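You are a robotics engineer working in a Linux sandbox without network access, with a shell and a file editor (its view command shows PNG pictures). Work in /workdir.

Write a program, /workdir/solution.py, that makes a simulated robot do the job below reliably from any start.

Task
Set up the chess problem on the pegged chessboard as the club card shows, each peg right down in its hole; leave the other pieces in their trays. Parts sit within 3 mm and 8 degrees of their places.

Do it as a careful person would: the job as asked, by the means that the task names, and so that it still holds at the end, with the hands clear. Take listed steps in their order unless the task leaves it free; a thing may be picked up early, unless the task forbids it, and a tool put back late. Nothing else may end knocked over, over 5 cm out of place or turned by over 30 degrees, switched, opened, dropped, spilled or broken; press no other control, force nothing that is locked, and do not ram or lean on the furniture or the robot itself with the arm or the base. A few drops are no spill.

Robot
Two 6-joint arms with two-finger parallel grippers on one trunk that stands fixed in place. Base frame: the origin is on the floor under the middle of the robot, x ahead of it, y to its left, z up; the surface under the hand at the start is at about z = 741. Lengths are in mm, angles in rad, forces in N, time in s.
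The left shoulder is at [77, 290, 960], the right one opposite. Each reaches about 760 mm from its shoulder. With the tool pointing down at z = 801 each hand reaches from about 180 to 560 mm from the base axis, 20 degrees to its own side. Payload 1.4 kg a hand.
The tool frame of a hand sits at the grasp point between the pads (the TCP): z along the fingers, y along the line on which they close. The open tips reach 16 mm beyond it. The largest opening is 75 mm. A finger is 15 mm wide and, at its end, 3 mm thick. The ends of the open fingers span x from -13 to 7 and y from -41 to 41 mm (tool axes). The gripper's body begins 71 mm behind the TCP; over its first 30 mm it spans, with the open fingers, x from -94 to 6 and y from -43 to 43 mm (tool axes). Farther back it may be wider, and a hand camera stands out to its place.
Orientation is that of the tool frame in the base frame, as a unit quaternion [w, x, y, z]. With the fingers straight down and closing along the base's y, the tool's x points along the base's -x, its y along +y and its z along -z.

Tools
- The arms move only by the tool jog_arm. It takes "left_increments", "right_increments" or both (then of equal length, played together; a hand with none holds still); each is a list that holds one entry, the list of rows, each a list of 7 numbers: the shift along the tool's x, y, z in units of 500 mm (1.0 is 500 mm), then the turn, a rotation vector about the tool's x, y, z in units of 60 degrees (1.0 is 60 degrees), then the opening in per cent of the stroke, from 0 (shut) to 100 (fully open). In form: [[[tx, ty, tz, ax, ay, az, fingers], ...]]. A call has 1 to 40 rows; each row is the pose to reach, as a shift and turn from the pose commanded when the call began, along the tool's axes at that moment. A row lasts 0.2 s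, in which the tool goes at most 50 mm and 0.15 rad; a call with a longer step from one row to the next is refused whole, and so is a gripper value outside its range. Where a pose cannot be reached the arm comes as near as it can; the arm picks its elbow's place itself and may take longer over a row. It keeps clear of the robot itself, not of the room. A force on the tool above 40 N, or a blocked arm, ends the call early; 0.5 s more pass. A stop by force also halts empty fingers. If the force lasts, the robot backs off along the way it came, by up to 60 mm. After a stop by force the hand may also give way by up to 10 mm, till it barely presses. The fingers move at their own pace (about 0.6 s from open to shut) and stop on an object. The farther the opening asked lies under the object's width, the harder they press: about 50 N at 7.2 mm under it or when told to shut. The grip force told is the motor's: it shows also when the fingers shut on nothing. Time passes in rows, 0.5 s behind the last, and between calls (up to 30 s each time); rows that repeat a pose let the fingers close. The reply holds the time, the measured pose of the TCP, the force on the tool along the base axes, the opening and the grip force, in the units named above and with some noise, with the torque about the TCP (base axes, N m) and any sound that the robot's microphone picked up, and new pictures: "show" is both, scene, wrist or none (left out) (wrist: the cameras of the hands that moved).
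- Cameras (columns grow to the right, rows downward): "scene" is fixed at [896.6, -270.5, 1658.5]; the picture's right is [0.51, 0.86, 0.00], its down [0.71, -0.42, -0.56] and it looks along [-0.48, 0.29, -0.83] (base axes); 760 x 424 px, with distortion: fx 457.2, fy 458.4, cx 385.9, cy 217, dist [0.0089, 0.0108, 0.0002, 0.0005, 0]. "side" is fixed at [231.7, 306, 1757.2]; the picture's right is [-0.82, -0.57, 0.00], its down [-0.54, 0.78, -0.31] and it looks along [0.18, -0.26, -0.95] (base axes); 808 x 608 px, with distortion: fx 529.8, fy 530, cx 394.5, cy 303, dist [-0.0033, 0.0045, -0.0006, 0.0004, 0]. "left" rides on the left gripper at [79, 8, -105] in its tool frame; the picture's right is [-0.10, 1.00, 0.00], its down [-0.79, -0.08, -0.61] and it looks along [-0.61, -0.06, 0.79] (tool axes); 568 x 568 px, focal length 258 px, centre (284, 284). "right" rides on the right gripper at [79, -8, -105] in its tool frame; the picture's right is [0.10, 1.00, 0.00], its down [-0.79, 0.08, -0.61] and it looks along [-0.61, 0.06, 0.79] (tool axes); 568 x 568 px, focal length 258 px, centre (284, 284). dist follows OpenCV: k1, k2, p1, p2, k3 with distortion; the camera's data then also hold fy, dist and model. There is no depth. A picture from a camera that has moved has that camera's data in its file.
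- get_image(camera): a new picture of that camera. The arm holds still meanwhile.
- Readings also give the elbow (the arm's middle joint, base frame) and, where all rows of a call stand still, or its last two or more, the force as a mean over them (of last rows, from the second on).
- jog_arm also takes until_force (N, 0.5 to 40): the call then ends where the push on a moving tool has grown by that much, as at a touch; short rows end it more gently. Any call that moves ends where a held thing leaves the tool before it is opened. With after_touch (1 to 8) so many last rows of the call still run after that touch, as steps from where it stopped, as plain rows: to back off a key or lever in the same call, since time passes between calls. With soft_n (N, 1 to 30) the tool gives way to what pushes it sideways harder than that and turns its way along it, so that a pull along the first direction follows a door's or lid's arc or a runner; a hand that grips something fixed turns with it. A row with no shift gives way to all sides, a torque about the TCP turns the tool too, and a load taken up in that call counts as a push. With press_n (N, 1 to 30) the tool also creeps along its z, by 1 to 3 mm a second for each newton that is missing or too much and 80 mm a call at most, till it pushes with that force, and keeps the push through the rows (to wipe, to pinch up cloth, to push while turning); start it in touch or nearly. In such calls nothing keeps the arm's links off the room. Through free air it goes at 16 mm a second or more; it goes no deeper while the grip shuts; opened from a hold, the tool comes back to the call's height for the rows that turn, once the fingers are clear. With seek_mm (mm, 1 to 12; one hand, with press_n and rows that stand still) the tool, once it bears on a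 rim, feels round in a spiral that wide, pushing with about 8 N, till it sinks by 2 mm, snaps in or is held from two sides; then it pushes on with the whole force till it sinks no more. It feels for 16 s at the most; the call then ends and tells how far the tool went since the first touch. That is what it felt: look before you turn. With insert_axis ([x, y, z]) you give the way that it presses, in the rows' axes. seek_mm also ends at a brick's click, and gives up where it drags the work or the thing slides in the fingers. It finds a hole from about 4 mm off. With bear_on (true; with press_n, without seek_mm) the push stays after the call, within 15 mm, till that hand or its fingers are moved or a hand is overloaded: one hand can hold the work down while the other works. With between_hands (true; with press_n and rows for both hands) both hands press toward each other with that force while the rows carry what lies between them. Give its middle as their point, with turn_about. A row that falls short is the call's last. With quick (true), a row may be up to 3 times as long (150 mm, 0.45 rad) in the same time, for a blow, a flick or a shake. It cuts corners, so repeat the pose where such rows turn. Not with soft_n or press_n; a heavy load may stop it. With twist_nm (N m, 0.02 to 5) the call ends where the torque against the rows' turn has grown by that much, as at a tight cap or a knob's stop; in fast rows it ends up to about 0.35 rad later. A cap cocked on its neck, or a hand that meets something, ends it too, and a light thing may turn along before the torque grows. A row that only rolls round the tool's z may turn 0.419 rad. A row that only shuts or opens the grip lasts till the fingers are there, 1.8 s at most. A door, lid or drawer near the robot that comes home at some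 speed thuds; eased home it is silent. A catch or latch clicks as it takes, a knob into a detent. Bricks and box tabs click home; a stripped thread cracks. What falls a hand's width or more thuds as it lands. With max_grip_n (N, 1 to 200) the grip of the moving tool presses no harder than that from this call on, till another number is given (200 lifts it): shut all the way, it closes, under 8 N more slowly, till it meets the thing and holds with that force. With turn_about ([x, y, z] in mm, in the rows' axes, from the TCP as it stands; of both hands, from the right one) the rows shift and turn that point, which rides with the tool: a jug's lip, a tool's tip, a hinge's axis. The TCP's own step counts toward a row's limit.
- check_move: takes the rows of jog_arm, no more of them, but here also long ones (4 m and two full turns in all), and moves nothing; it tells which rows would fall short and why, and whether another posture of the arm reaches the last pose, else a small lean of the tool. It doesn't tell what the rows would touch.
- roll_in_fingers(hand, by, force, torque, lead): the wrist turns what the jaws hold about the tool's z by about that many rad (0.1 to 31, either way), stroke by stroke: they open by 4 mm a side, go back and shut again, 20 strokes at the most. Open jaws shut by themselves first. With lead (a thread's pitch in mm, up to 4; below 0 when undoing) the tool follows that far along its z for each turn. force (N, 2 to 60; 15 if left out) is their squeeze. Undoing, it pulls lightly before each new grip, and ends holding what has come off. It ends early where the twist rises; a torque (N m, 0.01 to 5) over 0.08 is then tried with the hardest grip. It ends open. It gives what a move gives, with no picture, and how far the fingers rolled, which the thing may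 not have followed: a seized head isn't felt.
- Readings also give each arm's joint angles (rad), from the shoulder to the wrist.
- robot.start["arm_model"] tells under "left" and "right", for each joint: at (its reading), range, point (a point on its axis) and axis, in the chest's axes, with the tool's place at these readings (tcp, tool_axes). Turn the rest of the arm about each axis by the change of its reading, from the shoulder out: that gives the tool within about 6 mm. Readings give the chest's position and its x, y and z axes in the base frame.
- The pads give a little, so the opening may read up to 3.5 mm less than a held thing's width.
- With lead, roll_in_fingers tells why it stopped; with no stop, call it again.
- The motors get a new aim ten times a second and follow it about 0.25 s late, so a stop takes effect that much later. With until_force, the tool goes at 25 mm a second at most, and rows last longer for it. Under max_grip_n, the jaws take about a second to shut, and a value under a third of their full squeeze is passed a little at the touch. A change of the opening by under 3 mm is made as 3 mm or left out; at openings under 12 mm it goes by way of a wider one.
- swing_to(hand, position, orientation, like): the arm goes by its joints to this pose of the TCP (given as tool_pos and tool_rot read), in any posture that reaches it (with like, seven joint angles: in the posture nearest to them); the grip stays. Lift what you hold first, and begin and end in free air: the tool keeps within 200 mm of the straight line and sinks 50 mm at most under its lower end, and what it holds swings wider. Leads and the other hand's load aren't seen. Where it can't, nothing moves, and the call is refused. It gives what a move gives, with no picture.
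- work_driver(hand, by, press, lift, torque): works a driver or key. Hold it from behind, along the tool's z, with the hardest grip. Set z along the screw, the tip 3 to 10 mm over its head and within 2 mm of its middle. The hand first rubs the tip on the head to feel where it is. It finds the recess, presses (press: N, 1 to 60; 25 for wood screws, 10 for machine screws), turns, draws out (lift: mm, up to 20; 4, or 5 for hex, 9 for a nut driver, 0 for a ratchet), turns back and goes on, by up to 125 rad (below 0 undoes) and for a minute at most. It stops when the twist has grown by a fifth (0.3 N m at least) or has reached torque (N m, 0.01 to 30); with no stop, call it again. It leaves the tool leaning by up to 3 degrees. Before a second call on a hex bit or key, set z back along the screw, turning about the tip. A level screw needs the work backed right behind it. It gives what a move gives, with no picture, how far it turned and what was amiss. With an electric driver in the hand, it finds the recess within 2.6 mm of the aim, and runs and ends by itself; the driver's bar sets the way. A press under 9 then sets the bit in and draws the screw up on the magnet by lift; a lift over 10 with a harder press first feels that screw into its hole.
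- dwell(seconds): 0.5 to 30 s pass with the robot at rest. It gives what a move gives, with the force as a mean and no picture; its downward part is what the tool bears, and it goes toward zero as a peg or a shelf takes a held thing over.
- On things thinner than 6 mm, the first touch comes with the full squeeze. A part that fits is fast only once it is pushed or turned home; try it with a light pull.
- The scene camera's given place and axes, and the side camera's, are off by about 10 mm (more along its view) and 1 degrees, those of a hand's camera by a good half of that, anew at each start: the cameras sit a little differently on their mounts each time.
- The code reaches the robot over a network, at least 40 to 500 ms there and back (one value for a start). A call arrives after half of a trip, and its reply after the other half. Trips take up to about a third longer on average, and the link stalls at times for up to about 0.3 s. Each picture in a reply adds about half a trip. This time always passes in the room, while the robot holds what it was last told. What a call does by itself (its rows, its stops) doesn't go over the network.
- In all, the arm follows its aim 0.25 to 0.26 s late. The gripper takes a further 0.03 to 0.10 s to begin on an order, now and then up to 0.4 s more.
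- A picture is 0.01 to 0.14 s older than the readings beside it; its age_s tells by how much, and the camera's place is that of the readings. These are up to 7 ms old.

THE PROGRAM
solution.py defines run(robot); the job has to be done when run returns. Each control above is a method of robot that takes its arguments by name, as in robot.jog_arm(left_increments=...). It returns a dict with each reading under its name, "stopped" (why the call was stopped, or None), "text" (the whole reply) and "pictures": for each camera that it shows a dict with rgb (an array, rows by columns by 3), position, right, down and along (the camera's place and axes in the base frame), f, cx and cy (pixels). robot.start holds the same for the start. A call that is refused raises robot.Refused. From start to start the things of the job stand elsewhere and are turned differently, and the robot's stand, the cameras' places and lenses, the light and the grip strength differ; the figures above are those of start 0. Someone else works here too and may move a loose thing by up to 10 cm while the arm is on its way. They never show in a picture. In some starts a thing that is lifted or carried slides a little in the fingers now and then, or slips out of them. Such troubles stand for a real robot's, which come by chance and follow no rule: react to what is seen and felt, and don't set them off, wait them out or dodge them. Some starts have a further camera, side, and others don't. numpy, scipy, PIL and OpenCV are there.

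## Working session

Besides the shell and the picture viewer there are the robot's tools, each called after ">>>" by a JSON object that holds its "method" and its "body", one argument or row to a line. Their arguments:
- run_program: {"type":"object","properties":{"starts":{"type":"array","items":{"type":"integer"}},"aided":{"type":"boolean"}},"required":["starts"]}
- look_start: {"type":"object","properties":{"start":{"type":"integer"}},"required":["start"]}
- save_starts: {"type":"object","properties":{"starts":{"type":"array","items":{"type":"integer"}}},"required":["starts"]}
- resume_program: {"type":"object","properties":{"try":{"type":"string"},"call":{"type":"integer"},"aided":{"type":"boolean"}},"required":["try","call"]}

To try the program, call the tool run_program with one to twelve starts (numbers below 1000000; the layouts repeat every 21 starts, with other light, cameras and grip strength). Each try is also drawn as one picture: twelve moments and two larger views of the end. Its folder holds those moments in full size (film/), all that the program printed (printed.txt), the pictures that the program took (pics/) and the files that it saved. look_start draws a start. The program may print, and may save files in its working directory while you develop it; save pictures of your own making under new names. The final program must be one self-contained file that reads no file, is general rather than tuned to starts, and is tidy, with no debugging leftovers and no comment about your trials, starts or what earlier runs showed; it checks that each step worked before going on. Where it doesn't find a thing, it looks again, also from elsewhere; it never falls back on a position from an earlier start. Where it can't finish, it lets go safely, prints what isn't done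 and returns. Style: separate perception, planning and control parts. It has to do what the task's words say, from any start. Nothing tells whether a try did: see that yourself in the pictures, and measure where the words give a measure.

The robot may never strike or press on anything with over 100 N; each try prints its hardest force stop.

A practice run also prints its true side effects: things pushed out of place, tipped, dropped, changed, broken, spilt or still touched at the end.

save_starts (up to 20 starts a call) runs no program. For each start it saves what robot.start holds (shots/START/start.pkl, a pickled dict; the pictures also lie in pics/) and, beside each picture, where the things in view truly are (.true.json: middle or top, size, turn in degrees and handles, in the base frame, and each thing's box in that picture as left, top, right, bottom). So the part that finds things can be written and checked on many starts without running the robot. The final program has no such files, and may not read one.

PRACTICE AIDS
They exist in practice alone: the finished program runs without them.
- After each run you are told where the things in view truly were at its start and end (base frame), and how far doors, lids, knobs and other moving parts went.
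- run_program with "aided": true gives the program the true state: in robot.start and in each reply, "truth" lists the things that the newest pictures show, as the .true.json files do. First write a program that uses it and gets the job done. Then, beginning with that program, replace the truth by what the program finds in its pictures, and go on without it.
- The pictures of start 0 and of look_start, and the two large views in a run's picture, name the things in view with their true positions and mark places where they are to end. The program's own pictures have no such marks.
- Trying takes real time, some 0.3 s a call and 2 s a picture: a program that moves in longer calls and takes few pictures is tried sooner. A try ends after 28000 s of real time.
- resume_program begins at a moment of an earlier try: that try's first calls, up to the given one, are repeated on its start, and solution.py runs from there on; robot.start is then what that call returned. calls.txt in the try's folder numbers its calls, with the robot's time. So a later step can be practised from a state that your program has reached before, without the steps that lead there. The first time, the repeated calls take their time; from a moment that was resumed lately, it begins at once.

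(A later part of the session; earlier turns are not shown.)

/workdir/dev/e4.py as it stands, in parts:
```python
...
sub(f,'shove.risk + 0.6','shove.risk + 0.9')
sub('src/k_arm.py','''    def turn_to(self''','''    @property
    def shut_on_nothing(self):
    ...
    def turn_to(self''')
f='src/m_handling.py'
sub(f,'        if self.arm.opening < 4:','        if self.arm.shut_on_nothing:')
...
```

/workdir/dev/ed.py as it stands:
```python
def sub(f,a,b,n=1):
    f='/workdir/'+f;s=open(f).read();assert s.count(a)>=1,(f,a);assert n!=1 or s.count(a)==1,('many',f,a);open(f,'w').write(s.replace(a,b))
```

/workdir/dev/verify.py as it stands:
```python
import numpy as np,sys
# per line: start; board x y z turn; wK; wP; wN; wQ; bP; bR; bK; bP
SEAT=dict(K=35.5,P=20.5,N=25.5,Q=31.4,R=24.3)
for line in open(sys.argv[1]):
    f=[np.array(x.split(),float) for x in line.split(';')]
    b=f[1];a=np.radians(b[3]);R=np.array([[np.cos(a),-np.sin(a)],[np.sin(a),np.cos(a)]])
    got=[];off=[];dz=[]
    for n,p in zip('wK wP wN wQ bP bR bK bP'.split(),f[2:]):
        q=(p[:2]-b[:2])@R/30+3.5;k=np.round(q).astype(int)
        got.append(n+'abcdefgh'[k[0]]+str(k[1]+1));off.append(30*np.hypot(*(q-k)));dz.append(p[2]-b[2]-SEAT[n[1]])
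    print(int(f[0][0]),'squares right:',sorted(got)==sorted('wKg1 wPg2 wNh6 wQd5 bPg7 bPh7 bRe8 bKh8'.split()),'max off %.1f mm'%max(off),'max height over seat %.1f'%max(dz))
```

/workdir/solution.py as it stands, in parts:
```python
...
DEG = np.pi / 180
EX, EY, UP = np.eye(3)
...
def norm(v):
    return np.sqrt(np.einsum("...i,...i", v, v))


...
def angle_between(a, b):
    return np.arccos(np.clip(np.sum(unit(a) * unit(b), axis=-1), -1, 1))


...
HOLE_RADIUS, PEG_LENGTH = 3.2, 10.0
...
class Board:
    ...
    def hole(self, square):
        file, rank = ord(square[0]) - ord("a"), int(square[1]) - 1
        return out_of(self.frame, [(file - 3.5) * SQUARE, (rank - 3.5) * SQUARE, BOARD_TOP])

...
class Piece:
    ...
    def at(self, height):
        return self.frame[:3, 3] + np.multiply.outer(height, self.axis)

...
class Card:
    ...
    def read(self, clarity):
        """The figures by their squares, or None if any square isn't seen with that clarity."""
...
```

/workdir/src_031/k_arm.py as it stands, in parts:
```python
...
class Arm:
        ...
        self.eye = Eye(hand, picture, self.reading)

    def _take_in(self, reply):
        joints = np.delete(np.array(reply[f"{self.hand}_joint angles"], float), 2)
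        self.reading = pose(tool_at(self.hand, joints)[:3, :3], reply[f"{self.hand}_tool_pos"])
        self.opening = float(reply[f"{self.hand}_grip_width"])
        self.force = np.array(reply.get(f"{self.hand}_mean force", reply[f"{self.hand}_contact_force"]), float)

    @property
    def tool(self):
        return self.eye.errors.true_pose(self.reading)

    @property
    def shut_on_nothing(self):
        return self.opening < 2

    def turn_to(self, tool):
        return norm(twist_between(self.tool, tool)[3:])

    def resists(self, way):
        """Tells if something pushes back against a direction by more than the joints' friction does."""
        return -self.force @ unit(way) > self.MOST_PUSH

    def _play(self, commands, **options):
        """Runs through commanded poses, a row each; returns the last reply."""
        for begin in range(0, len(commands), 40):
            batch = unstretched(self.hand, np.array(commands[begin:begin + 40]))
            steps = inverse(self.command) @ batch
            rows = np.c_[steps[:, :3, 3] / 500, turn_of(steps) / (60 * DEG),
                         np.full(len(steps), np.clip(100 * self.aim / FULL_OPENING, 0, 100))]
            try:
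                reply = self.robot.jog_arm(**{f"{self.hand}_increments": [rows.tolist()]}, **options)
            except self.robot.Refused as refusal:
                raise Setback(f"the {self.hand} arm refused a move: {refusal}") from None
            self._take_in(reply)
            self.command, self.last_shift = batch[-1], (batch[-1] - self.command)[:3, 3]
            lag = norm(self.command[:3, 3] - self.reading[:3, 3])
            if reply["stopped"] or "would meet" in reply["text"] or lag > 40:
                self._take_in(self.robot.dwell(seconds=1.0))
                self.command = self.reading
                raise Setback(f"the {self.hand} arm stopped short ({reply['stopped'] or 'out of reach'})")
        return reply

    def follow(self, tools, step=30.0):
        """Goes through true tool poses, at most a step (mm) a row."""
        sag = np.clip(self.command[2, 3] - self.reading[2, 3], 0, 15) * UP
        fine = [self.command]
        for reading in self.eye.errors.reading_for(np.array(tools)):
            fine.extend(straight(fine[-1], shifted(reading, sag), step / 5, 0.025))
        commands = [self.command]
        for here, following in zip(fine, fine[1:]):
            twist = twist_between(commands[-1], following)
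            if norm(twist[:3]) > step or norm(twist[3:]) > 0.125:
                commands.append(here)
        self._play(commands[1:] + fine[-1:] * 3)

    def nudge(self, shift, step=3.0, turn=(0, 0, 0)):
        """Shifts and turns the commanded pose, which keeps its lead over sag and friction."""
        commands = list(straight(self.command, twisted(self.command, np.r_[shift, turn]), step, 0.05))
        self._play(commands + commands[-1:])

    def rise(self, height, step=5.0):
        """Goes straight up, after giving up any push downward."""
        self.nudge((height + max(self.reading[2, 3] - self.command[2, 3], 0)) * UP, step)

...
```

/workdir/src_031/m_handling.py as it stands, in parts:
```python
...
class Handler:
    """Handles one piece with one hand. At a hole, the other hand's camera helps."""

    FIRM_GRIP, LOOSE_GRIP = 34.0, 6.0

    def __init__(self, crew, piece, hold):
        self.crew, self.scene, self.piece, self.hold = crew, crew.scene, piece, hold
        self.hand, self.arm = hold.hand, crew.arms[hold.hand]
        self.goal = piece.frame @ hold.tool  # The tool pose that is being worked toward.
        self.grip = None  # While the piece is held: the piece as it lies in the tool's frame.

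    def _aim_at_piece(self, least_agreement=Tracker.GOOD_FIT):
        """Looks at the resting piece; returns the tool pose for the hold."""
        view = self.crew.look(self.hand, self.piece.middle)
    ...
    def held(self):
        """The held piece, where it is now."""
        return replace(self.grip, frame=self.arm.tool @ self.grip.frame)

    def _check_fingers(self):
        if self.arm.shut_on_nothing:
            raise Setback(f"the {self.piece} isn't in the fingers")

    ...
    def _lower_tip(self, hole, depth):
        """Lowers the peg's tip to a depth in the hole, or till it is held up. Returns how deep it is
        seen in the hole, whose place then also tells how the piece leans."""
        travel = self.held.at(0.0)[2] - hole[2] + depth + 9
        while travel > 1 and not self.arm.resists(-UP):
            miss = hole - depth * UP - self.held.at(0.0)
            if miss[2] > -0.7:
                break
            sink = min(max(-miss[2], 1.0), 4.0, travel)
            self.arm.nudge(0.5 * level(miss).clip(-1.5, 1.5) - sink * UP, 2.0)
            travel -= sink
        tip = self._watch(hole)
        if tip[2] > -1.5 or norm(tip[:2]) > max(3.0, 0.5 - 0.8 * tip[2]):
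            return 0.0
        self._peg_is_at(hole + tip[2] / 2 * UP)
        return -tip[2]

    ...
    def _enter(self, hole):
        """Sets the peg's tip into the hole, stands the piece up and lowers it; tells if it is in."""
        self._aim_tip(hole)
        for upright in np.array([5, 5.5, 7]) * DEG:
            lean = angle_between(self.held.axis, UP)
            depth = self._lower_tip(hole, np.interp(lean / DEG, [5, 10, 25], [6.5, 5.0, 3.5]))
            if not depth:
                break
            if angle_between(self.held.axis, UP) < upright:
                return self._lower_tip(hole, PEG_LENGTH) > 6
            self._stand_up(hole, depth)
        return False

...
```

```bash
cd /workdir/dev; python - <<'E'
from ed import sub
sub('src/k_arm.py','''    @property
    def shut_on_nothing(self):''','''    @property
    def lead(self):
        """How far the commanded place is ahead of the one that is read."""
        return (self.command - self.reading)[:3, 3]

    @property
    def shut_on_nothing(self):''')
sub('src/k_arm.py','''            lag = norm(self.command[:3, 3] - self.reading[:3, 3])
            if reply["stopped"] or "would meet" in reply["text"] or lag > 40:''','''            if reply["stopped"] or "would meet" in reply["text"] or norm(self.lead) > 40:''')
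sub('src/k_arm.py','np.clip(self.command[2, 3] - self.reading[2, 3], 0, 15)','np.clip(self.lead[2], 0, 15)')
sub('src/k_arm.py','max(self.reading[2, 3] - self.command[2, 3], 0)','max(-self.lead[2], 0)')
sub('src/m_handling.py','''    def _check_fingers(self):''','''    @property
    def lean(self):
        """How far the held piece is from upright, in degrees."""
        return angle_between(self.held.axis, UP) / DEG

    def _check_fingers(self):''')
sub('src/m_handling.py','''        travel = self.held.at(0.0)[2] - hole[2] + depth + 9
''','''        travel, free_lead = self.held.at(0.0)[2] - hole[2] + depth + 9, self.arm.lead
''')
sub('src/m_handling.py','''            travel -= sink
''','''            travel -= sink
            if norm(self.arm.lead - free_lead) > self.MOST_STRAIN:
                self.arm.nudge(0.6 * (free_lead - self.arm.lead))
                break
''')
sub('src/m_handling.py','''    FIRM_GRIP, LOOSE_GRIP = 34.0, 6.0
''','''    FIRM_GRIP, LOOSE_GRIP = 34.0, 6.0
    MOST_STRAIN = 6.5  # A hand that falls so far behind its command is jamming a peg, and eases off.
''')
sub('src/m_handling.py','''        for upright in np.array([5, 5.5, 7]) * DEG:
            lean = angle_between(self.held.axis, UP)
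            depth = self._lower_tip(hole, np.interp(lean / DEG, [5, 10, 25], [6.5, 5.0, 3.5]))
            if not depth:
                break
            if angle_between(self.held.axis, UP) < upright:
                return self._lower_tip(hole, PEG_LENGTH) > 6
''','''        for upright in (5, 5.5, 7):
            depth = self._lower_tip(hole, np.interp(self.lean, [5, 10, 25], [6.5, 5.0, 3.5]))
            if depth and self.lean < upright:
                depth = self._lower_tip(hole, PEG_LENGTH)
                if depth > 6 and self.lean < 2 * upright:
                    return True
            if not depth:
                break
''')
E
cd ..; ./build.sh; diff <(cat runs/031_start228/solution.py) solution.py; awk 'length>120' solution.py
```

```text
2975 lines
239a240
> FOOT_RADIUS, FOOT_TOP = 9.5, 14.0
268c269
<     FOOT = [(0, 1.4), (3, 2.9), (10, 2.9), (10.01, 9.5), (14, 9.5)]
---
>     FOOT = [(0, 1.4), (3, 2.9), (10, 2.9), (10.01, FOOT_RADIUS), (FOOT_TOP, FOOT_RADIUS)]
308c309
<         return np.pi / 2 + np.arctan((9.5 - head[:, 1]) / (head[:, 2] - 14)).min()
---
>         return np.pi / 2 + np.arctan((FOOT_RADIUS - head[:, 1]) / (head[:, 2] - FOOT_TOP)).min()
1067a1069,1077
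>     def edges(self, view):
>         """The same with the sharp near rims of the foot that show within a white pawn's outline."""
>         eye, parts = into(self.frame, view.eye), [self.outline(view)]
>         if self.name == ("white", "pawn"):
>             turns = self.frame[:3, :3] @ about(UP, bearing(eye) + np.linspace(-60, 60, 20) * DEG)
>             heights = (PEG_LENGTH + 0.01, FOOT_TOP) if eye[2] < PEG_LENGTH else (FOOT_TOP,)
>             parts += [(self.at(height) + FOOT_RADIUS * turns[:, :, 0], turns[:, :, 1]) for height in heights]
>         return tuple(map(np.vstack, zip(*parts)))
> 
1263c1273
<             points, tangents = piece.outline(view)
---
>             points, tangents = piece.edges(view)
2255a2266,2270
>     def lead(self):
>         """How far the commanded place is ahead of the one that is read."""
>         return (self.command - self.reading)[:3, 3]
> 
>     @property
2279,2280c2294
<             lag = norm(self.command[:3, 3] - self.reading[:3, 3])
<             if reply["stopped"] or "would meet" in reply["text"] or lag > 40:
---
>             if reply["stopped"] or "would meet" in reply["text"] or norm(self.lead) > 40:
2288c2302
<         sag = np.clip(self.command[2, 3] - self.reading[2, 3], 0, 15) * UP
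---
>         sag = np.clip(self.lead[2], 0, 15) * UP
2306c2320
<         self.nudge((height + max(self.reading[2, 3] - self.command[2, 3], 0)) * UP, step)
---
>         self.nudge((height + max(-self.lead[2], 0)) * UP, step)
2511a2526
>     MOST_STRAIN = 6.5  # A hand that falls so far behind its command is jamming a peg, and eases off.
2580a2596,2600
>     @property
>     def lean(self):
>         """How far the held piece is from upright, in degrees."""
>         return angle_between(self.held.axis, UP) / DEG
> 
2678c2698
<         travel = self.held.at(0.0)[2] - hole[2] + depth + 9
---
>         travel, free_lead = self.held.at(0.0)[2] - hole[2] + depth + 9, self.arm.lead
2685a2706,2708
>             if norm(self.arm.lead - free_lead) > self.MOST_STRAIN:
>                 self.arm.nudge(0.6 * (free_lead - self.arm.lead))
>                 break
2709,2711c2732,2737
<         for upright in np.array([5, 5.5, 7]) * DEG:
<             lean = angle_between(self.held.axis, UP)
<             depth = self._lower_tip(hole, np.interp(lean / DEG, [5, 10, 25], [6.5, 5.0, 3.5]))
---
>         for upright in (5, 5.5, 7):
>             depth = self._lower_tip(hole, np.interp(self.lean, [5, 10, 25], [6.5, 5.0, 3.5]))
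>             if depth and self.lean < upright:
>                 depth = self._lower_tip(hole, PEG_LENGTH)
>                 if depth > 6 and self.lean < 2 * upright:
>                     return True
2714,2715d2739
<             if angle_between(self.held.axis, UP) < upright:
<                 return self._lower_tip(hole, PEG_LENGTH) > 6
```

>>> {"method": "run_program", "body": {
  "starts": [228,336,337,338,339,340,341,342,343,344,345,346]
}}

```text
start 228: the program ran to its end; ended at 1203 s after 672 calls; force stops 0; side effects: none; picture: runs/032_start228/film.png
truly, at the start (base frame, mm): pegged chessboard middle [577.0, 71.0, 759.0], turned -99.0 degrees; white pegged king middle [536.0, 382.0, 790.0], turned -93.0 degrees; white pegged pawn middle [467.0, 316.0, 762.0], turned 38.0 degrees; white pegged knight middle [663.0, 410.0, 761.0], turned 94.0 degrees; white pegged queen middle [565.0, 266.0, 762.0], turned -77.0 degrees; black pegged pawn middle [437.0, -361.0, 773.0], turned -88.0 degrees; black pegged rook middle [497.0, -317.0, 778.0], turned -93.0 degrees; black pegged king middle [531.0, -126.0, 765.0], turned -52.0 degrees; black pegged pawn middle [582.0, -371.0, 773.0], turned 38.0 degrees; black pegged queen middle [500.0, -257.0, 785.0], turned -93.0 degrees; white pegged rook middle [540.0, 442.0, 778.0], turned -93.0 degrees; black chessmen tray middle [565.0, -260.0, 757.0], turned -93.0 degrees; black pegged knight middle [567.0, -321.0, 780.0], turned -93.0 degrees; white pegged bishop middle [610.0, 438.0, 782.0], turned -93.0 degrees; white chessmen tray middle [601.0, 379.0, 757.0], turned -93.0 degrees
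truly, at the end (base frame, mm): pegged chessboard middle [577.0, 71.0, 759.0], turned -99.0 degrees; white pegged king middle [462.0, 14.0, 795.0], turned -131.0 degrees; white pegged pawn middle [491.0, 9.0, 780.0], turned -58.0 degrees; white pegged knight middle [605.0, -40.0, 785.0], turned 70.0 degrees; white pegged queen middle [594.0, 84.0, 790.0], turned -15.0 degrees; black pegged pawn middle [640.0, -14.0, 780.0], turned -53.0 degrees; black pegged rook middle [678.0, 40.0, 783.0], turned -47.0 degrees; black pegged king middle [665.0, -49.0, 795.0], turned 83.0 degrees; black pegged pawn middle [635.0, -44.0, 780.0], turned 73.0 degrees; black pegged queen middle [500.0, -257.0, 785.0], turned -93.0 degrees; white pegged rook middle [540.0, 442.0, 778.0], turned -93.0 degrees; black pegged knight middle [567.0, -321.0, 780.0], turned -93.0 degrees; black chessmen tray middle [565.0, -260.0, 757.0], turned -93.0 degrees; sandwich press switch middle [448.0, -663.0, 936.0], turned to -7.0 degrees (shut -7.0, open 7.0); white chessmen tray middle [601.0, 379.0, 757.0], turned -93.0 degrees; white pegged bishop middle [610.0, 438.0, 782.0], turned -93.0 degrees
truly, parts that move: sandwich press switch turns from -7 (shut) to 7 (open) degrees: -7 at the start, -7 to -7 on the way, -7 at the end
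The problem is set up.

start 336: the program ran to its end; ended at 1153 s after 612 calls; force stops 0; side effects: none; picture: runs/032_start336/film.png
truly, at the start (base frame, mm): pegged chessboard middle [575.0, 14.0, 744.0], turned -97.0 degrees; white pegged king middle [462.0, 330.0, 746.0], turned 175.0 degrees; white pegged pawn middle [475.0, 387.0, 757.0], turned 138.0 degrees; white pegged knight middle [650.0, 414.0, 745.0], turned 12.0 degrees; white pegged queen middle [588.0, 237.0, 749.0], turned 168.0 degrees; black pegged pawn middle [417.0, -161.0, 757.0], turned -15.0 degrees; black pegged rook middle [460.0, -329.0, 763.0], turned -96.0 degrees; black pegged king middle [469.0, -370.0, 746.0], turned 86.0 degrees; black pegged pawn middle [479.0, -165.0, 757.0], turned 38.0 degrees; black pegged queen middle [466.0, -269.0, 770.0], turned -96.0 degrees; black chessmen tray middle [531.0, -276.0, 741.0], turned -96.0 degrees; white pegged rook middle [536.0, 427.0, 763.0], turned -96.0 degrees; white chessmen tray middle [595.0, 361.0, 741.0], turned -96.0 degrees; black pegged knight middle [529.0, -336.0, 764.0], turned -96.0 degrees; white pegged bishop middle [606.0, 420.0, 766.0], turned -96.0 degrees
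truly, at the end (base frame, mm): pegged chessboard middle [575.0, 14.0, 744.0], turned -97.0 degrees; white pegged king middle [461.0, -47.0, 779.0], turned 48.0 degrees; white pegged pawn middle [491.0, -50.0, 764.0], turned 86.0 degrees; white pegged knight middle [606.0, -96.0, 769.0], turned 102.0 degrees; white pegged queen middle [592.0, 27.0, 775.0], turned 116.0 degrees; black pegged pawn middle [639.0, -70.0, 764.0], turned -25.0 degrees; black pegged rook middle [677.0, -14.0, 768.0], turned -47.0 degrees; black pegged king middle [665.0, -103.0, 779.0], turned 124.0 degrees; black pegged pawn middle [636.0, -99.0, 764.0], turned 27.0 degrees; black pegged queen middle [466.0, -269.0, 770.0], turned -96.0 degrees; black pegged knight middle [529.0, -336.0, 764.0], turned -96.0 degrees; white pegged rook middle [536.0, 427.0, 763.0], turned -96.0 degrees; black chessmen tray middle [531.0, -276.0, 741.0], turned -96.0 degrees; white chessmen tray middle [595.0, 361.0, 741.0], turned -96.0 degrees; white pegged bishop middle [606.0, 420.0, 766.0], turned -96.0 degrees; sandwich press switch middle [395.0, -673.0, 920.0], turned to -7.0 degrees (shut -7.0, open 7.0)
truly, parts that move: sandwich press switch turns from -7 (shut) to 7 (open) degrees: -7 at the start, -7 to -7 on the way, -7 at the end
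The problem is set up.

start 337: the program ran to its end; ended at 1372 s after 628 calls; force stops 0; side effects: none; picture: runs/032_start337/film.png
truly, at the start (base frame, mm): pegged chessboard middle [560.0, 30.0, 751.0], turned -90.0 degrees; white pegged king middle [387.0, 292.0, 757.0], turned 85.0 degrees; white pegged pawn middle [402.0, 398.0, 765.0], turned 75.0 degrees; white pegged knight middle [588.0, 371.0, 753.0], turned 5.0 degrees; white pegged queen middle [479.0, 219.0, 757.0], turned -163.0 degrees; black pegged pawn middle [479.0, -411.0, 765.0], turned 172.0 degrees; black pegged rook middle [492.0, -358.0, 770.0], turned -87.0 degrees; black pegged king middle [649.0, -324.0, 754.0], turned 79.0 degrees; black pegged pawn middle [505.0, -193.0, 765.0], turned -107.0 degrees; sandwich press switch middle [478.0, -708.0, 928.0], turned to -7.0 degrees (shut -7.0, open 7.0); black pegged queen middle [489.0, -298.0, 777.0], turned -87.0 degrees; empty can middle [1.0, -680.0, 958.0], turned -177.0 degrees; black pegged knight middle [562.0, -355.0, 772.0], turned -87.0 degrees; white pegged rook middle [457.0, 401.0, 770.0], turned -87.0 degrees; white chessmen tray middle [525.0, 345.0, 749.0], turned -87.0 degrees; black chessmen tray middle [554.0, -295.0, 749.0], turned -87.0 degrees
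truly, at the end (base frame, mm): pegged chessboard middle [560.0, 30.0, 751.0], turned -90.0 degrees; white pegged king middle [456.0, -45.0, 787.0], turned -116.0 degrees; white pegged pawn middle [485.0, -45.0, 772.0], turned 32.0 degrees; white pegged knight middle [605.0, -74.0, 777.0], turned 63.0 degrees; white pegged queen middle [575.0, 45.0, 783.0], turned -39.0 degrees; black pegged pawn middle [635.0, -45.0, 772.0], turned -175.0 degrees; black pegged rook middle [665.0, 15.0, 776.0], turned -62.0 degrees; black pegged king middle [665.0, -74.0, 787.0], turned 98.0 degrees; black pegged pawn middle [635.0, -75.0, 772.0], turned -100.0 degrees; white pegged rook middle [457.0, 401.0, 770.0], turned -87.0 degrees; black pegged queen middle [489.0, -298.0, 777.0], turned -87.0 degrees; white pegged bishop middle [527.0, 405.0, 774.0], turned -87.0 degrees; white chessmen tray middle [525.0, 345.0, 749.0], turned -87.0 degrees; black pegged knight middle [562.0, -355.0, 772.0], turned -87.0 degrees; black chessmen tray middle [554.0, -295.0, 749.0], turned -87.0 degrees; sandwich press switch middle [478.0, -708.0, 928.0], turned to -7.0 degrees (shut -7.0, open 7.0)
truly, parts that move: sandwich press switch turns from -7 (shut) to 7 (open) degrees: -7 at the start, -7 to -7 on the way, -7 at the end
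Looking again, as the white queen isn't in the fingers.
The problem is set up.

start 338: the program ran to its end; ended at 1281 s after 687 calls; force stops 0; side effects: none; picture: runs/032_start338/film.png
truly, at the start (base frame, mm): pegged chessboard middle [521.0, 187.0, 757.0], turned -84.0 degrees; white pegged king middle [449.0, 652.0, 760.0], turned -178.0 degrees; white pegged pawn middle [388.0, 486.0, 771.0], turned 88.0 degrees; white pegged knight middle [502.0, 419.0, 765.0], turned -146.0 degrees; white pegged queen middle [599.0, 501.0, 760.0], turned 53.0 degrees; black pegged pawn middle [440.0, -62.0, 771.0], turned -83.0 degrees; black pegged rook middle [434.0, -13.0, 763.0], turned -126.0 degrees; black pegged king middle [542.0, -225.0, 760.0], turned -96.0 degrees; black pegged pawn middle [607.0, -73.0, 771.0], turned -28.0 degrees; sandwich press switch middle [504.0, -536.0, 934.0], turned to -7.0 degrees (shut -7.0, open 7.0); empty can middle [27.0, -531.0, 964.0], turned -175.0 degrees; white pegged rook middle [431.0, 571.0, 776.0], turned -85.0 degrees; black pegged queen middle [496.0, -126.0, 783.0], turned -85.0 degrees; black pegged knight middle [572.0, -179.0, 778.0], turned -85.0 degrees; white pegged bishop middle [501.0, 577.0, 780.0], turned -85.0 degrees; empty can middle [-58.0, -539.0, 964.0], turned -175.0 degrees
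truly, at the end (base frame, mm): pegged chessboard middle [521.0, 187.0, 757.0], turned -84.0 degrees; white pegged king middle [423.0, 102.0, 793.0], turned 80.0 degrees; white pegged pawn middle [454.0, 105.0, 778.0], turned 44.0 degrees; white pegged knight middle [576.0, 87.0, 783.0], turned 69.0 degrees; white pegged queen middle [534.0, 203.0, 788.0], turned 103.0 degrees; black pegged pawn middle [603.0, 120.0, 778.0], turned -96.0 degrees; black pegged rook middle [627.0, 182.0, 781.0], turned 132.0 degrees; black pegged king middle [636.0, 93.0, 793.0], turned 109.0 degrees; black pegged pawn middle [605.0, 90.0, 778.0], turned -1.0 degrees; white pegged rook middle [431.0, 571.0, 776.0], turned -85.0 degrees; white chessmen tray middle [502.0, 517.0, 755.0], turned -85.0 degrees; black pegged queen middle [496.0, -126.0, 783.0], turned -85.0 degrees; white pegged bishop middle [501.0, 577.0, 780.0], turned -85.0 degrees; sandwich press switch middle [504.0, -536.0, 934.0], turned to -7.0 degrees (shut -7.0, open 7.0); empty can middle [27.0, -531.0, 964.0], turned -175.0 degrees; black pegged knight middle [572.0, -179.0, 778.0], turned -85.0 degrees
truly, parts that move: sandwich press switch turns from -7 (shut) to 7 (open) degrees: -7 at the start, -7 to -7 on the way, -7 at the end; sandwich press plate turns from 0 (shut) to 100 (open) degrees: -0 at the start, -0 to -0 on the way, -0 at the end
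Looking again, as the left arm stopped short (stopped in row 4 (left hand): the held thing left the tool; the commanded pose is now the measured one).
The problem is set up.

start 339: the program ran to its end; ended at 1166 s after 687 calls; force stops 0; side effects: none; picture: runs/032_start339/film.png
truly, at the start (base frame, mm): pegged chessboard middle [540.0, 72.0, 757.0], turned 9.0 degrees; white pegged king middle [462.0, 387.0, 787.0], turned -84.0 degrees; white pegged pawn middle [405.0, 427.0, 770.0], turned 51.0 degrees; white pegged knight middle [586.0, 301.0, 758.0], turned 84.0 degrees; white pegged queen middle [578.0, 348.0, 759.0], turned -174.0 degrees; black pegged pawn middle [461.0, -345.0, 770.0], turned 177.0 degrees; black pegged rook middle [508.0, -354.0, 760.0], turned 70.0 degrees; black pegged king middle [661.0, -283.0, 759.0], turned -52.0 degrees; black pegged pawn middle [633.0, -184.0, 770.0], turned -44.0 degrees; black pegged queen middle [526.0, -250.0, 783.0], turned -84.0 degrees; white pegged rook middle [456.0, 446.0, 776.0], turned -84.0 degrees; black pegged knight middle [602.0, -303.0, 777.0], turned -84.0 degrees; white chessmen tray middle [527.0, 393.0, 754.0], turned -84.0 degrees; black chessmen tray middle [591.0, -244.0, 754.0], turned -84.0 degrees; white pegged bishop middle [526.0, 453.0, 779.0], turned -84.0 degrees; cookery book middle [230.0, -708.0, 612.0], turned -174.0 degrees
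truly, at the end (base frame, mm): pegged chessboard middle [540.0, 72.0, 757.0], turned 9.0 degrees; white pegged king middle [631.0, -20.0, 792.0], turned -128.0 degrees; white pegged pawn middle [626.0, 9.0, 777.0], turned -36.0 degrees; white pegged knight middle [637.0, 132.0, 782.0], turned 106.0 degrees; white pegged queen middle [523.0, 84.0, 788.0], turned 29.0 degrees; black pegged pawn middle [602.0, 157.0, 777.0], turned -99.0 degrees; black pegged rook middle [538.0, 178.0, 781.0], turned 13.0 degrees; black pegged king middle [628.0, 192.0, 792.0], turned 86.0 degrees; black pegged pawn middle [632.0, 163.0, 777.0], turned 18.0 degrees; white pegged rook middle [456.0, 446.0, 776.0], turned -84.0 degrees; black pegged queen middle [526.0, -250.0, 783.0], turned -84.0 degrees; white chessmen tray middle [527.0, 393.0, 754.0], turned -84.0 degrees; white pegged bishop middle [526.0, 453.0, 779.0], turned -84.0 degrees; black pegged knight middle [602.0, -303.0, 777.0], turned -84.0 degrees; black chessmen tray middle [591.0, -244.0, 754.0], turned -84.0 degrees
truly, parts that move: sandwich press switch turns from -7 (shut) to 7 (open) degrees: -7 at the start, -7 to -7 on the way, -7 at the end
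The problem is set up.

start 340: the program ran to its end; ended at 1116 s after 576 calls; force stops 0; side effects: none; picture: runs/032_start340/film.png
truly, at the start (base frame, mm): pegged chessboard middle [518.0, 131.0, 753.0], turned -167.0 degrees; white pegged king middle [397.0, 465.0, 755.0], turned -12.0 degrees; white pegged pawn middle [406.0, 383.0, 766.0], turned -54.0 degrees; white pegged knight middle [508.0, 355.0, 754.0], turned -85.0 degrees; white pegged queen middle [608.0, 388.0, 756.0], turned -66.0 degrees; black pegged pawn middle [435.0, -302.0, 766.0], turned -99.0 degrees; black pegged rook middle [473.0, -294.0, 758.0], turned 10.0 degrees; black pegged king middle [571.0, -181.0, 783.0], turned 140.0 degrees; black pegged pawn middle [640.0, -168.0, 766.0], turned -112.0 degrees; black pegged queen middle [501.0, -187.0, 779.0], turned -85.0 degrees; black chessmen tray middle [566.0, -181.0, 750.0], turned -85.0 degrees; white pegged rook middle [440.0, 511.0, 772.0], turned -85.0 degrees; black pegged knight middle [576.0, -240.0, 773.0], turned -85.0 degrees; white pegged bishop middle [510.0, 517.0, 775.0], turned -85.0 degrees; white chessmen tray middle [510.0, 456.0, 750.0], turned -85.0 degrees
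truly, at the end (base frame, mm): pegged chessboard middle [518.0, 131.0, 753.0], turned -167.0 degrees; white pegged king middle [422.0, 216.0, 788.0], turned 114.0 degrees; white pegged pawn middle [429.0, 187.0, 773.0], turned -78.0 degrees; white pegged knight middle [426.0, 63.0, 778.0], turned 45.0 degrees; white pegged queen middle [537.0, 119.0, 784.0], turned -84.0 degrees; black pegged pawn middle [434.0, 34.0, 773.0], turned -80.0 degrees; black pegged rook middle [527.0, 25.0, 777.0], turned 86.0 degrees; black pegged king middle [440.0, 5.0, 788.0], turned 169.0 degrees; black pegged pawn middle [463.0, 40.0, 773.0], turned -96.0 degrees; white pegged rook middle [440.0, 511.0, 772.0], turned -85.0 degrees; black pegged queen middle [501.0, -187.0, 779.0], turned -85.0 degrees; sandwich press switch middle [506.0, -597.0, 930.0], turned to -7.0 degrees (shut -7.0, open 7.0); white chessmen tray middle [510.0, 456.0, 750.0], turned -85.0 degrees; white pegged bishop middle [510.0, 517.0, 775.0], turned -85.0 degrees; black pegged knight middle [576.0, -240.0, 773.0], turned -85.0 degrees; black chessmen tray middle [566.0, -181.0, 750.0], turned -85.0 degrees
truly, parts that move: sandwich press switch turns from -7 (shut) to 7 (open) degrees: -7 at the start, -7 to -7 on the way, -7 at the end
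Looking again, as things round the white queen aren't where they were.
The problem is set up.

start 341: the program ran to its end; ended at 1349 s after 597 calls; force stops 0; side effects: none; picture: runs/032_start341/film.png
truly, at the start (base frame, mm): pegged chessboard middle [567.0, 154.0, 750.0], turned 173.0 degrees; white pegged king middle [456.0, 514.0, 755.0], turned 118.0 degrees; white pegged pawn middle [487.0, 460.0, 764.0], turned 69.0 degrees; white pegged knight middle [638.0, 532.0, 758.0], turned -112.0 degrees; white pegged queen middle [668.0, 445.0, 753.0], turned 170.0 degrees; black pegged pawn middle [442.0, -250.0, 764.0], turned 124.0 degrees; black pegged rook middle [468.0, -99.0, 753.0], turned 177.0 degrees; black pegged king middle [632.0, -170.0, 752.0], turned -38.0 degrees; black pegged pawn middle [562.0, -282.0, 764.0], turned 91.0 degrees; sandwich press switch middle [465.0, -578.0, 927.0], turned to -7.0 degrees (shut -7.0, open 7.0); empty can middle [-8.0, -514.0, 957.0], turned 178.0 degrees; black pegged queen middle [508.0, -170.0, 776.0], turned -92.0 degrees; black pegged knight middle [576.0, -232.0, 771.0], turned -92.0 degrees; white pegged rook middle [531.0, 530.0, 769.0], turned -92.0 degrees; sandwich press plate middle [571.0, -695.0, 992.0], turned to -0.0 degrees (shut 0.0, open 100.0); sandwich press middle [571.0, -718.0, 933.0], turned 178.0 degrees
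truly, at the end (base frame, mm): pegged chessboard middle [567.0, 154.0, 750.0], turned 173.0 degrees; white pegged king middle [504.0, 267.0, 786.0], turned -5.0 degrees; white pegged pawn middle [501.0, 237.0, 771.0], turned 127.0 degrees; white pegged knight middle [457.0, 121.0, 776.0], turned 2.0 degrees; white pegged queen middle [580.0, 137.0, 781.0], turned -158.0 degrees; black pegged pawn middle [483.0, 88.0, 771.0], turned 152.0 degrees; black pegged rook middle [539.0, 52.0, 774.0], turned 99.0 degrees; black pegged king middle [450.0, 62.0, 786.0], turned 12.0 degrees; black pegged pawn middle [453.0, 91.0, 771.0], turned 106.0 degrees; sandwich press switch middle [465.0, -578.0, 927.0], turned to -7.0 degrees (shut -7.0, open 7.0); black pegged queen middle [508.0, -170.0, 776.0], turned -92.0 degrees; black pegged knight middle [576.0, -232.0, 771.0], turned -92.0 degrees; empty can middle [-8.0, -514.0, 957.0], turned 178.0 degrees; white pegged rook middle [531.0, 529.0, 769.0], turned -92.0 degrees; black chessmen tray middle [573.0, -172.0, 748.0], turned -92.0 degrees; white chessmen tray middle [594.0, 467.0, 748.0], turned -92.0 degrees
truly, parts that move: sandwich press switch turns from -7 (shut) to 7 (open) degrees: -7 at the start, -7 to -7 on the way, -7 at the end; sandwich press plate turns from 0 (shut) to 100 (open) degrees: -0 at the start, -0 to -0 on the way, -0 at the end
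Looking again, as things round the white queen aren't where they were.
The problem is set up.

start 342: the program ran to its end; ended at 1016 s after 619 calls; force stops 0; side effects: none; picture: runs/032_start342/film.png
truly, at the start (base frame, mm): pegged chessboard middle [539.0, 88.0, 756.0], turned -90.0 degrees; white pegged king middle [511.0, 412.0, 786.0], turned -94.0 degrees; white pegged pawn middle [475.0, 499.0, 769.0], turned 62.0 degrees; white pegged knight middle [533.0, 306.0, 757.0], turned 95.0 degrees; white pegged queen middle [667.0, 303.0, 759.0], turned 121.0 degrees; black pegged pawn middle [410.0, -125.0, 769.0], turned 178.0 degrees; black pegged rook middle [437.0, -339.0, 759.0], turned 74.0 degrees; black pegged king middle [613.0, -230.0, 758.0], turned -3.0 degrees; black pegged pawn middle [525.0, -349.0, 769.0], turned -43.0 degrees; sandwich press switch middle [406.0, -632.0, 933.0], turned to -7.0 degrees (shut -7.0, open 7.0); white pegged rook middle [515.0, 472.0, 775.0], turned -94.0 degrees; black pegged queen middle [465.0, -227.0, 782.0], turned -94.0 degrees; black pegged knight middle [530.0, -291.0, 776.0], turned -94.0 degrees; empty can middle [-65.0, -550.0, 962.0], turned 176.0 degrees; black chessmen tray middle [530.0, -231.0, 753.0], turned -94.0 degrees; white pegged bishop middle [585.0, 467.0, 778.0], turned -94.0 degrees
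truly, at the end (base frame, mm): pegged chessboard middle [539.0, 88.0, 756.0], turned -90.0 degrees; white pegged king middle [435.0, 13.0, 792.0], turned -137.0 degrees; white pegged pawn middle [465.0, 13.0, 777.0], turned 4.0 degrees; white pegged knight middle [584.0, -16.0, 781.0], turned 66.0 degrees; white pegged queen middle [554.0, 103.0, 787.0], turned 78.0 degrees; black pegged pawn middle [615.0, -16.0, 777.0], turned 166.0 degrees; black pegged rook middle [644.0, 74.0, 780.0], turned 113.0 degrees; black pegged king middle [644.0, -17.0, 792.0], turned 119.0 degrees; black pegged pawn middle [614.0, 14.0, 777.0], turned -45.0 degrees; black pegged queen middle [465.0, -227.0, 782.0], turned -94.0 degrees; black pegged knight middle [530.0, -291.0, 776.0], turned -94.0 degrees; sandwich press switch middle [406.0, -632.0, 933.0], turned to -7.0 degrees (shut -7.0, open 7.0); white pegged rook middle [515.0, 472.0, 775.0], turned -94.0 degrees; black chessmen tray middle [530.0, -231.0, 753.0], turned -94.0 degrees; white chessmen tray middle [575.0, 407.0, 753.0], turned -94.0 degrees; white pegged bishop middle [585.0, 467.0, 778.0], turned -94.0 degrees
truly, parts that move: sandwich press switch turns from -7 (shut) to 7 (open) degrees: -7 at the start, -7 to -7 on the way, -7 at the end
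The problem is set up.

start 343: the program ran to its end; ended at 1213 s after 681 calls; force stops 0; side effects: none; picture: runs/032_start343/film.png
truly, at the start (base frame, mm): pegged chessboard middle [572.0, 13.0, 745.0], turned -84.0 degrees; white pegged king middle [422.0, 385.0, 748.0], turned -127.0 degrees; white pegged pawn middle [428.0, 297.0, 747.0], turned 104.0 degrees; white pegged knight middle [519.0, 218.0, 750.0], turned -164.0 degrees; white pegged queen middle [630.0, 328.0, 748.0], turned -88.0 degrees; black pegged pawn middle [469.0, -231.0, 759.0], turned -69.0 degrees; black pegged rook middle [477.0, -418.0, 751.0], turned -101.0 degrees; black pegged king middle [691.0, -198.0, 747.0], turned -122.0 degrees; black pegged pawn middle [548.0, -421.0, 759.0], turned 69.0 degrees; empty can middle [61.0, -701.0, 952.0], turned -176.0 degrees; sandwich press switch middle [538.0, -714.0, 922.0], turned to -7.0 degrees (shut -7.0, open 7.0); black pegged queen middle [538.0, -304.0, 771.0], turned -86.0 degrees; white pegged rook middle [485.0, 394.0, 764.0], turned -86.0 degrees
truly, at the end (base frame, mm): pegged chessboard middle [572.0, 13.0, 745.0], turned -84.0 degrees; white pegged king middle [476.0, -73.0, 781.0], turned 21.0 degrees; white pegged pawn middle [506.0, -70.0, 766.0], turned -172.0 degrees; white pegged knight middle [628.0, -87.0, 771.0], turned 118.0 degrees; white pegged queen middle [585.0, 30.0, 776.0], turned -120.0 degrees; black pegged pawn middle [658.0, -83.0, 766.0], turned -54.0 degrees; black pegged rook middle [678.0, 9.0, 769.0], turned 53.0 degrees; black pegged king middle [688.0, -80.0, 781.0], turned 118.0 degrees; black pegged pawn middle [655.0, -53.0, 766.0], turned 88.0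 degrees; white pegged rook middle [485.0, 394.0, 764.0], turned -86.0 degrees; white pegged bishop middle [555.0, 399.0, 768.0], turned -86.0 degrees; black pegged queen middle [538.0, -304.0, 771.0], turned -86.0 degrees; white chessmen tray middle [555.0, 339.0, 743.0], turned -86.0 degrees; black chessmen tray middle [602.0, -299.0, 743.0], turned -86.0 degrees; black pegged knight middle [612.0, -359.0, 766.0], turned -86.0 degrees; empty can middle [61.0, -701.0, 952.0], turned -176.0 degrees
truly, parts that move: sandwich press switch turns from -7 (shut) to 7 (open) degrees: -7 at the start, -7 to -7 on the way, -7 at the end
The problem is set up.

start 344: the program ran to its end; ended at 1560 s after 746 calls; force stops 0; side effects: none; picture: runs/032_start344/film.png
truly, at the start (base frame, mm): pegged chessboard middle [562.0, 47.0, 754.0], turned -83.0 degrees; white pegged king middle [477.0, 445.0, 757.0], turned 3.0 degrees; white pegged pawn middle [472.0, 375.0, 768.0], turned 152.0 degrees; white pegged knight middle [638.0, 368.0, 756.0], turned 37.0 degrees; white pegged queen middle [548.0, 282.0, 757.0], turned -88.0 degrees; black pegged pawn middle [430.0, -370.0, 768.0], turned 135.0 degrees; black pegged rook middle [470.0, -428.0, 752.0], turned -14.0 degrees; black pegged king middle [677.0, -224.0, 757.0], turned 163.0 degrees; black pegged pawn middle [523.0, -358.0, 768.0], turned 38.0 degrees; black pegged queen middle [509.0, -258.0, 780.0], turned -91.0 degrees; black chessmen tray middle [574.0, -259.0, 752.0], turned -91.0 degrees; white pegged rook middle [523.0, 442.0, 773.0], turned -91.0 degrees; black pegged knight middle [578.0, -319.0, 775.0], turned -91.0 degrees; white pegged bishop middle [593.0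, 441.0, 777.0], turned -91.0 degrees; white chessmen tray middle [586.0, 381.0, 752.0], turned -91.0 degrees; black player clock key middle [135.0, 809.0, 789.0], slid to -0.0 (shut 0.0, open 3.0)
truly, at the end (base frame, mm): pegged chessboard middle [562.0, 47.0, 754.0], turned -83.0 degrees; white pegged king middle [467.0, -39.0, 790.0], turned 33.0 degrees; white pegged pawn middle [496.0, -35.0, 775.0], turned 111.0 degrees; white pegged knight middle [618.0, -51.0, 780.0], turned 116.0 degrees; white pegged queen middle [576.0, 64.0, 785.0], turned 13.0 degrees; black pegged pawn middle [645.0, -18.0, 775.0], turned 179.0 degrees; black pegged rook middle [668.0, 45.0, 778.0], turned -151.0 degrees; black pegged king middle [678.0, -45.0, 790.0], turned 152.0 degrees; black pegged pawn middle [648.0, -48.0, 775.0], turned 64.0 degrees; black pegged queen middle [509.0, -258.0, 780.0], turned -91.0 degrees; white pegged rook middle [522.0, 442.0, 773.0], turned -91.0 degrees; black pegged knight middle [578.0, -319.0, 775.0], turned -91.0 degrees; white chessmen tray middle [586.0, 381.0, 752.0], turned -91.0 degrees; black chessmen tray middle [574.0, -259.0, 752.0], turned -91.0 degrees; sandwich press switch middle [471.0, -666.0, 931.0], turned to -7.0 degrees (shut -7.0, open 7.0); white pegged bishop middle [592.0, 441.0, 777.0], turned -91.0 degrees
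truly, parts that move: black player clock key slides from 0 (shut) to 3 (open) mm: -0 at the start, -0 to -0 on the way, -0 at the end; sandwich press switch turns from -7 (shut) to 7 (open) degrees: -7 at the start, -7 to -7 on the way, -7 at the end
The problem is set up.

start 345: the program ran to its end; ended at 1180 s after 645 calls; force stops 0; side effects: none; picture: runs/032_start345/film.png
truly, at the start (base frame, mm): pegged chessboard middle [565.0, 155.0, 760.0], turned -86.0 degrees; white pegged king middle [467.0, 460.0, 790.0], turned -86.0 degrees; white pegged pawn middle [407.0, 380.0, 762.0], turned -132.0 degrees; white pegged knight middle [549.0, 601.0, 764.0], turned 4.0 degrees; white pegged queen middle [478.0, 354.0, 763.0], turned -75.0 degrees; black pegged pawn middle [451.0, -88.0, 773.0], turned -47.0 degrees; black pegged rook middle [445.0, -300.0, 763.0], turned -9.0 degrees; black pegged king middle [648.0, -150.0, 762.0], turned 134.0 degrees; black pegged pawn middle [619.0, -100.0, 773.0], turned -26.0 degrees; sandwich press switch middle [507.0, -604.0, 937.0], turned to -7.0 degrees (shut -7.0, open 7.0); empty can middle [30.0, -587.0, 966.0], turned -176.0 degrees; white pegged rook middle [463.0, 520.0, 779.0], turned -86.0 degrees; black pegged queen middle [510.0, -194.0, 786.0], turned -86.0 degrees; white pegged bishop middle [533.0, 524.0, 782.0], turned -86.0 degrees; black pegged knight middle [584.0, -250.0, 780.0], turned -86.0 degrees; white chessmen tray middle [532.0, 464.0, 757.0], turned -86.0 degrees
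truly, at the end (base frame, mm): pegged chessboard middle [565.0, 155.0, 760.0], turned -86.0 degrees; white pegged king middle [465.0, 73.0, 795.0], turned -135.0 degrees; white pegged pawn middle [494.0, 75.0, 780.0], turned 116.0 degrees; white pegged knight middle [617.0, 53.0, 785.0], turned -56.0 degrees; white pegged queen middle [579.0, 171.0, 791.0], turned 14.0 degrees; black pegged pawn middle [645.0, 85.0, 780.0], turned -51.0 degrees; black pegged rook middle [670.0, 147.0, 784.0], turned 103.0 degrees; black pegged king middle [677.0, 57.0, 795.0], turned 100.0 degrees; black pegged pawn middle [646.0, 55.0, 780.0], turned 31.0 degrees; white pegged rook middle [463.0, 520.0, 779.0], turned -86.0 degrees; white chessmen tray middle [532.0, 464.0, 757.0], turned -86.0 degrees; black pegged queen middle [510.0, -195.0, 786.0], turned -86.0 degrees; white pegged bishop middle [533.0, 524.0, 782.0], turned -86.0 degrees; sandwich press switch middle [507.0, -604.0, 937.0], turned to -7.0 degrees (shut -7.0, open 7.0); black pegged knight middle [584.0, -250.0, 780.0], turned -86.0 degrees; empty can middle [30.0, -587.0, 966.0], turned -176.0 degrees
truly, parts that move: sandwich press switch turns from -7 (shut) to 7 (open) degrees: -7 at the start, -7 to -7 on the way, -7 at the end
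The problem is set up.

start 346: the program ran to its end; ended at 1258 s after 623 calls; force stops 0; side effects: none; picture: runs/032_start346/film.png
truly, at the start (base frame, mm): pegged chessboard middle [565.0, 89.0, 744.0], turned -84.0 degrees; white pegged king middle [482.0, 389.0, 775.0], turned -85.0 degrees; white pegged pawn middle [436.0, 440.0, 758.0], turned 148.0 degrees; white pegged knight middle [615.0, 326.0, 746.0], turned 39.0 degrees; white pegged queen middle [557.0, 335.0, 770.0], turned -85.0 degrees; black pegged pawn middle [509.0, -136.0, 758.0], turned 110.0 degrees; black pegged rook middle [487.0, -195.0, 747.0], turned 12.0 degrees; black pegged king middle [653.0, -241.0, 747.0], turned 1.0 degrees; black pegged pawn middle [642.0, -351.0, 758.0], turned -28.0 degrees; empty can middle [72.0, -654.0, 951.0], turned -175.0 degrees; sandwich press switch middle [549.0, -659.0, 921.0], turned to -7.0 degrees (shut -7.0, open 7.0); white pegged rook middle [476.0, 448.0, 763.0], turned -85.0 degrees; empty can middle [-13.0, -662.0, 951.0], turned -175.0 degrees; black pegged queen middle [541.0, -249.0, 770.0], turned -85.0 degrees; white pegged bishop middle [546.0, 455.0, 767.0], turned -85.0 degrees; black pegged knight middle [617.0, -302.0, 765.0], turned -85.0 degrees
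truly, at the end (base frame, mm): pegged chessboard middle [565.0, 89.0, 744.0], turned -84.0 degrees; white pegged king middle [468.0, 5.0, 780.0], turned -127.0 degrees; white pegged pawn middle [498.0, 7.0, 765.0], turned 89.0 degrees; white pegged knight middle [620.0, -11.0, 770.0], turned 129.0 degrees; white pegged queen middle [579.0, 106.0, 775.0], turned -121.0 degrees; black pegged pawn middle [650.0, -8.0, 765.0], turned 112.0 degrees; black pegged rook middle [671.0, 85.0, 768.0], turned 66.0 degrees; black pegged king middle [680.0, -5.0, 780.0], turned 83.0 degrees; black pegged pawn middle [647.0, 22.0, 765.0], turned -21.0 degrees; white pegged rook middle [476.0, 448.0, 763.0], turned -85.0 degrees; black pegged queen middle [541.0, -249.0, 770.0], turned -85.0 degrees; white chessmen tray middle [547.0, 395.0, 742.0], turned -85.0 degrees; white pegged bishop middle [546.0, 455.0, 767.0], turned -85.0 degrees; black pegged knight middle [617.0, -302.0, 765.0], turned -85.0 degrees; black chessmen tray middle [606.0, -243.0, 742.0], turned -85.0 degrees; empty can middle [72.0, -654.0, 951.0], turned -175.0 degrees
truly, parts that move: sandwich press switch turns from -7 (shut) to 7 (open) degrees: -7 at the start, -7 to -7 on the way, -7 at the end
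The problem is set up.
```

```bash
cd /workdir/dev; cat > e032.txt <<'E'
228;577 71 759 -99;462 14 795;491 9 780;605 -40 785;594 84 790;640 -14 780;678 40 783;665 -49 795;635 -44 780
336;575 14 744 -97;461 -47 779;491 -50 764;606 -96 769;592 27 775;639 -70 764;677 -14 768;665 -103 779;636 -99 764
337;560 30 751 -90;456 -45 787;485 -45 772;605 -74 777;575 45 783;635 -45 772;665 15 776;665 -74 787;635 -75 772
338;521 187 757 -84;423 102 793;454 105 778;576 87 783;534 203 788;603 120 778;627 182 781;636 93 793;605 90 778
339;540 72 757 9;631 -20 792;626 9 777;637 132 782;523 84 788;602 157 777;538 178 781;628 192 792;632 163 777
340;518 131 753 -167;422 216 788;429 187 773;426 63 778;537 119 784;434 34 773;527 25 777;440 5 788;463 40 773
341;567 154 750 173;504 267 786;501 237 771;457 121 776;580 137 781;483 88 771;539 52 774;450 62 786;453 91 771
342;539 88 756 -90;435 13 792;465 13 777;584 -16 781;554 103 787;615 -16 777;644 74 780;644 -17 792;614 14 777
343;572 13 745 -84;476 -73 781;506 -70 766;628 -87 771;585 30 776;658 -83 766;678 9 769;688 -80 781;655 -53 766
344;562 47 754 -83;467 -39 790;496 -35 775;618 -51 780;576 64 785;645 -18 775;668 45 778;678 -45 790;648 -48 775
345;565 155 760 -86;465 73 795;494 75 780;617 53 785;579 171 791;645 85 780;670 147 784;677 57 795;646 55 780
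346;565 89 744 -84;468 5 780;498 7 765;620 -11 770;579 106 775;650 -8 765;671 85 768;680 -5 780;647 22 765
E
python verify.py e032.txt; cp -r ../src ../src_032
```

```text
228 squares right: True max off 1.0 mm max height over seat 0.5
336 squares right: True max off 1.4 mm max height over seat -0.3
337 squares right: True max off 1.0 mm max height over seat 0.7
338 squares right: True max off 1.6 mm max height over seat 0.5
339 squares right: True max off 0.9 mm max height over seat -0.3
340 squares right: True max off 1.6 mm max height over seat -0.3
341 squares right: True max off 1.5 mm max height over seat 0.5
342 squares right: True max off 1.4 mm max height over seat 0.5
343 squares right: True max off 0.9 mm max height over seat 0.5
344 squares right: True max off 1.7 mm max height over seat 0.5
345 squares right: True max off 1.4 mm max height over seat -0.3
346 squares right: True max off 1.6 mm max height over seat 0.5
```

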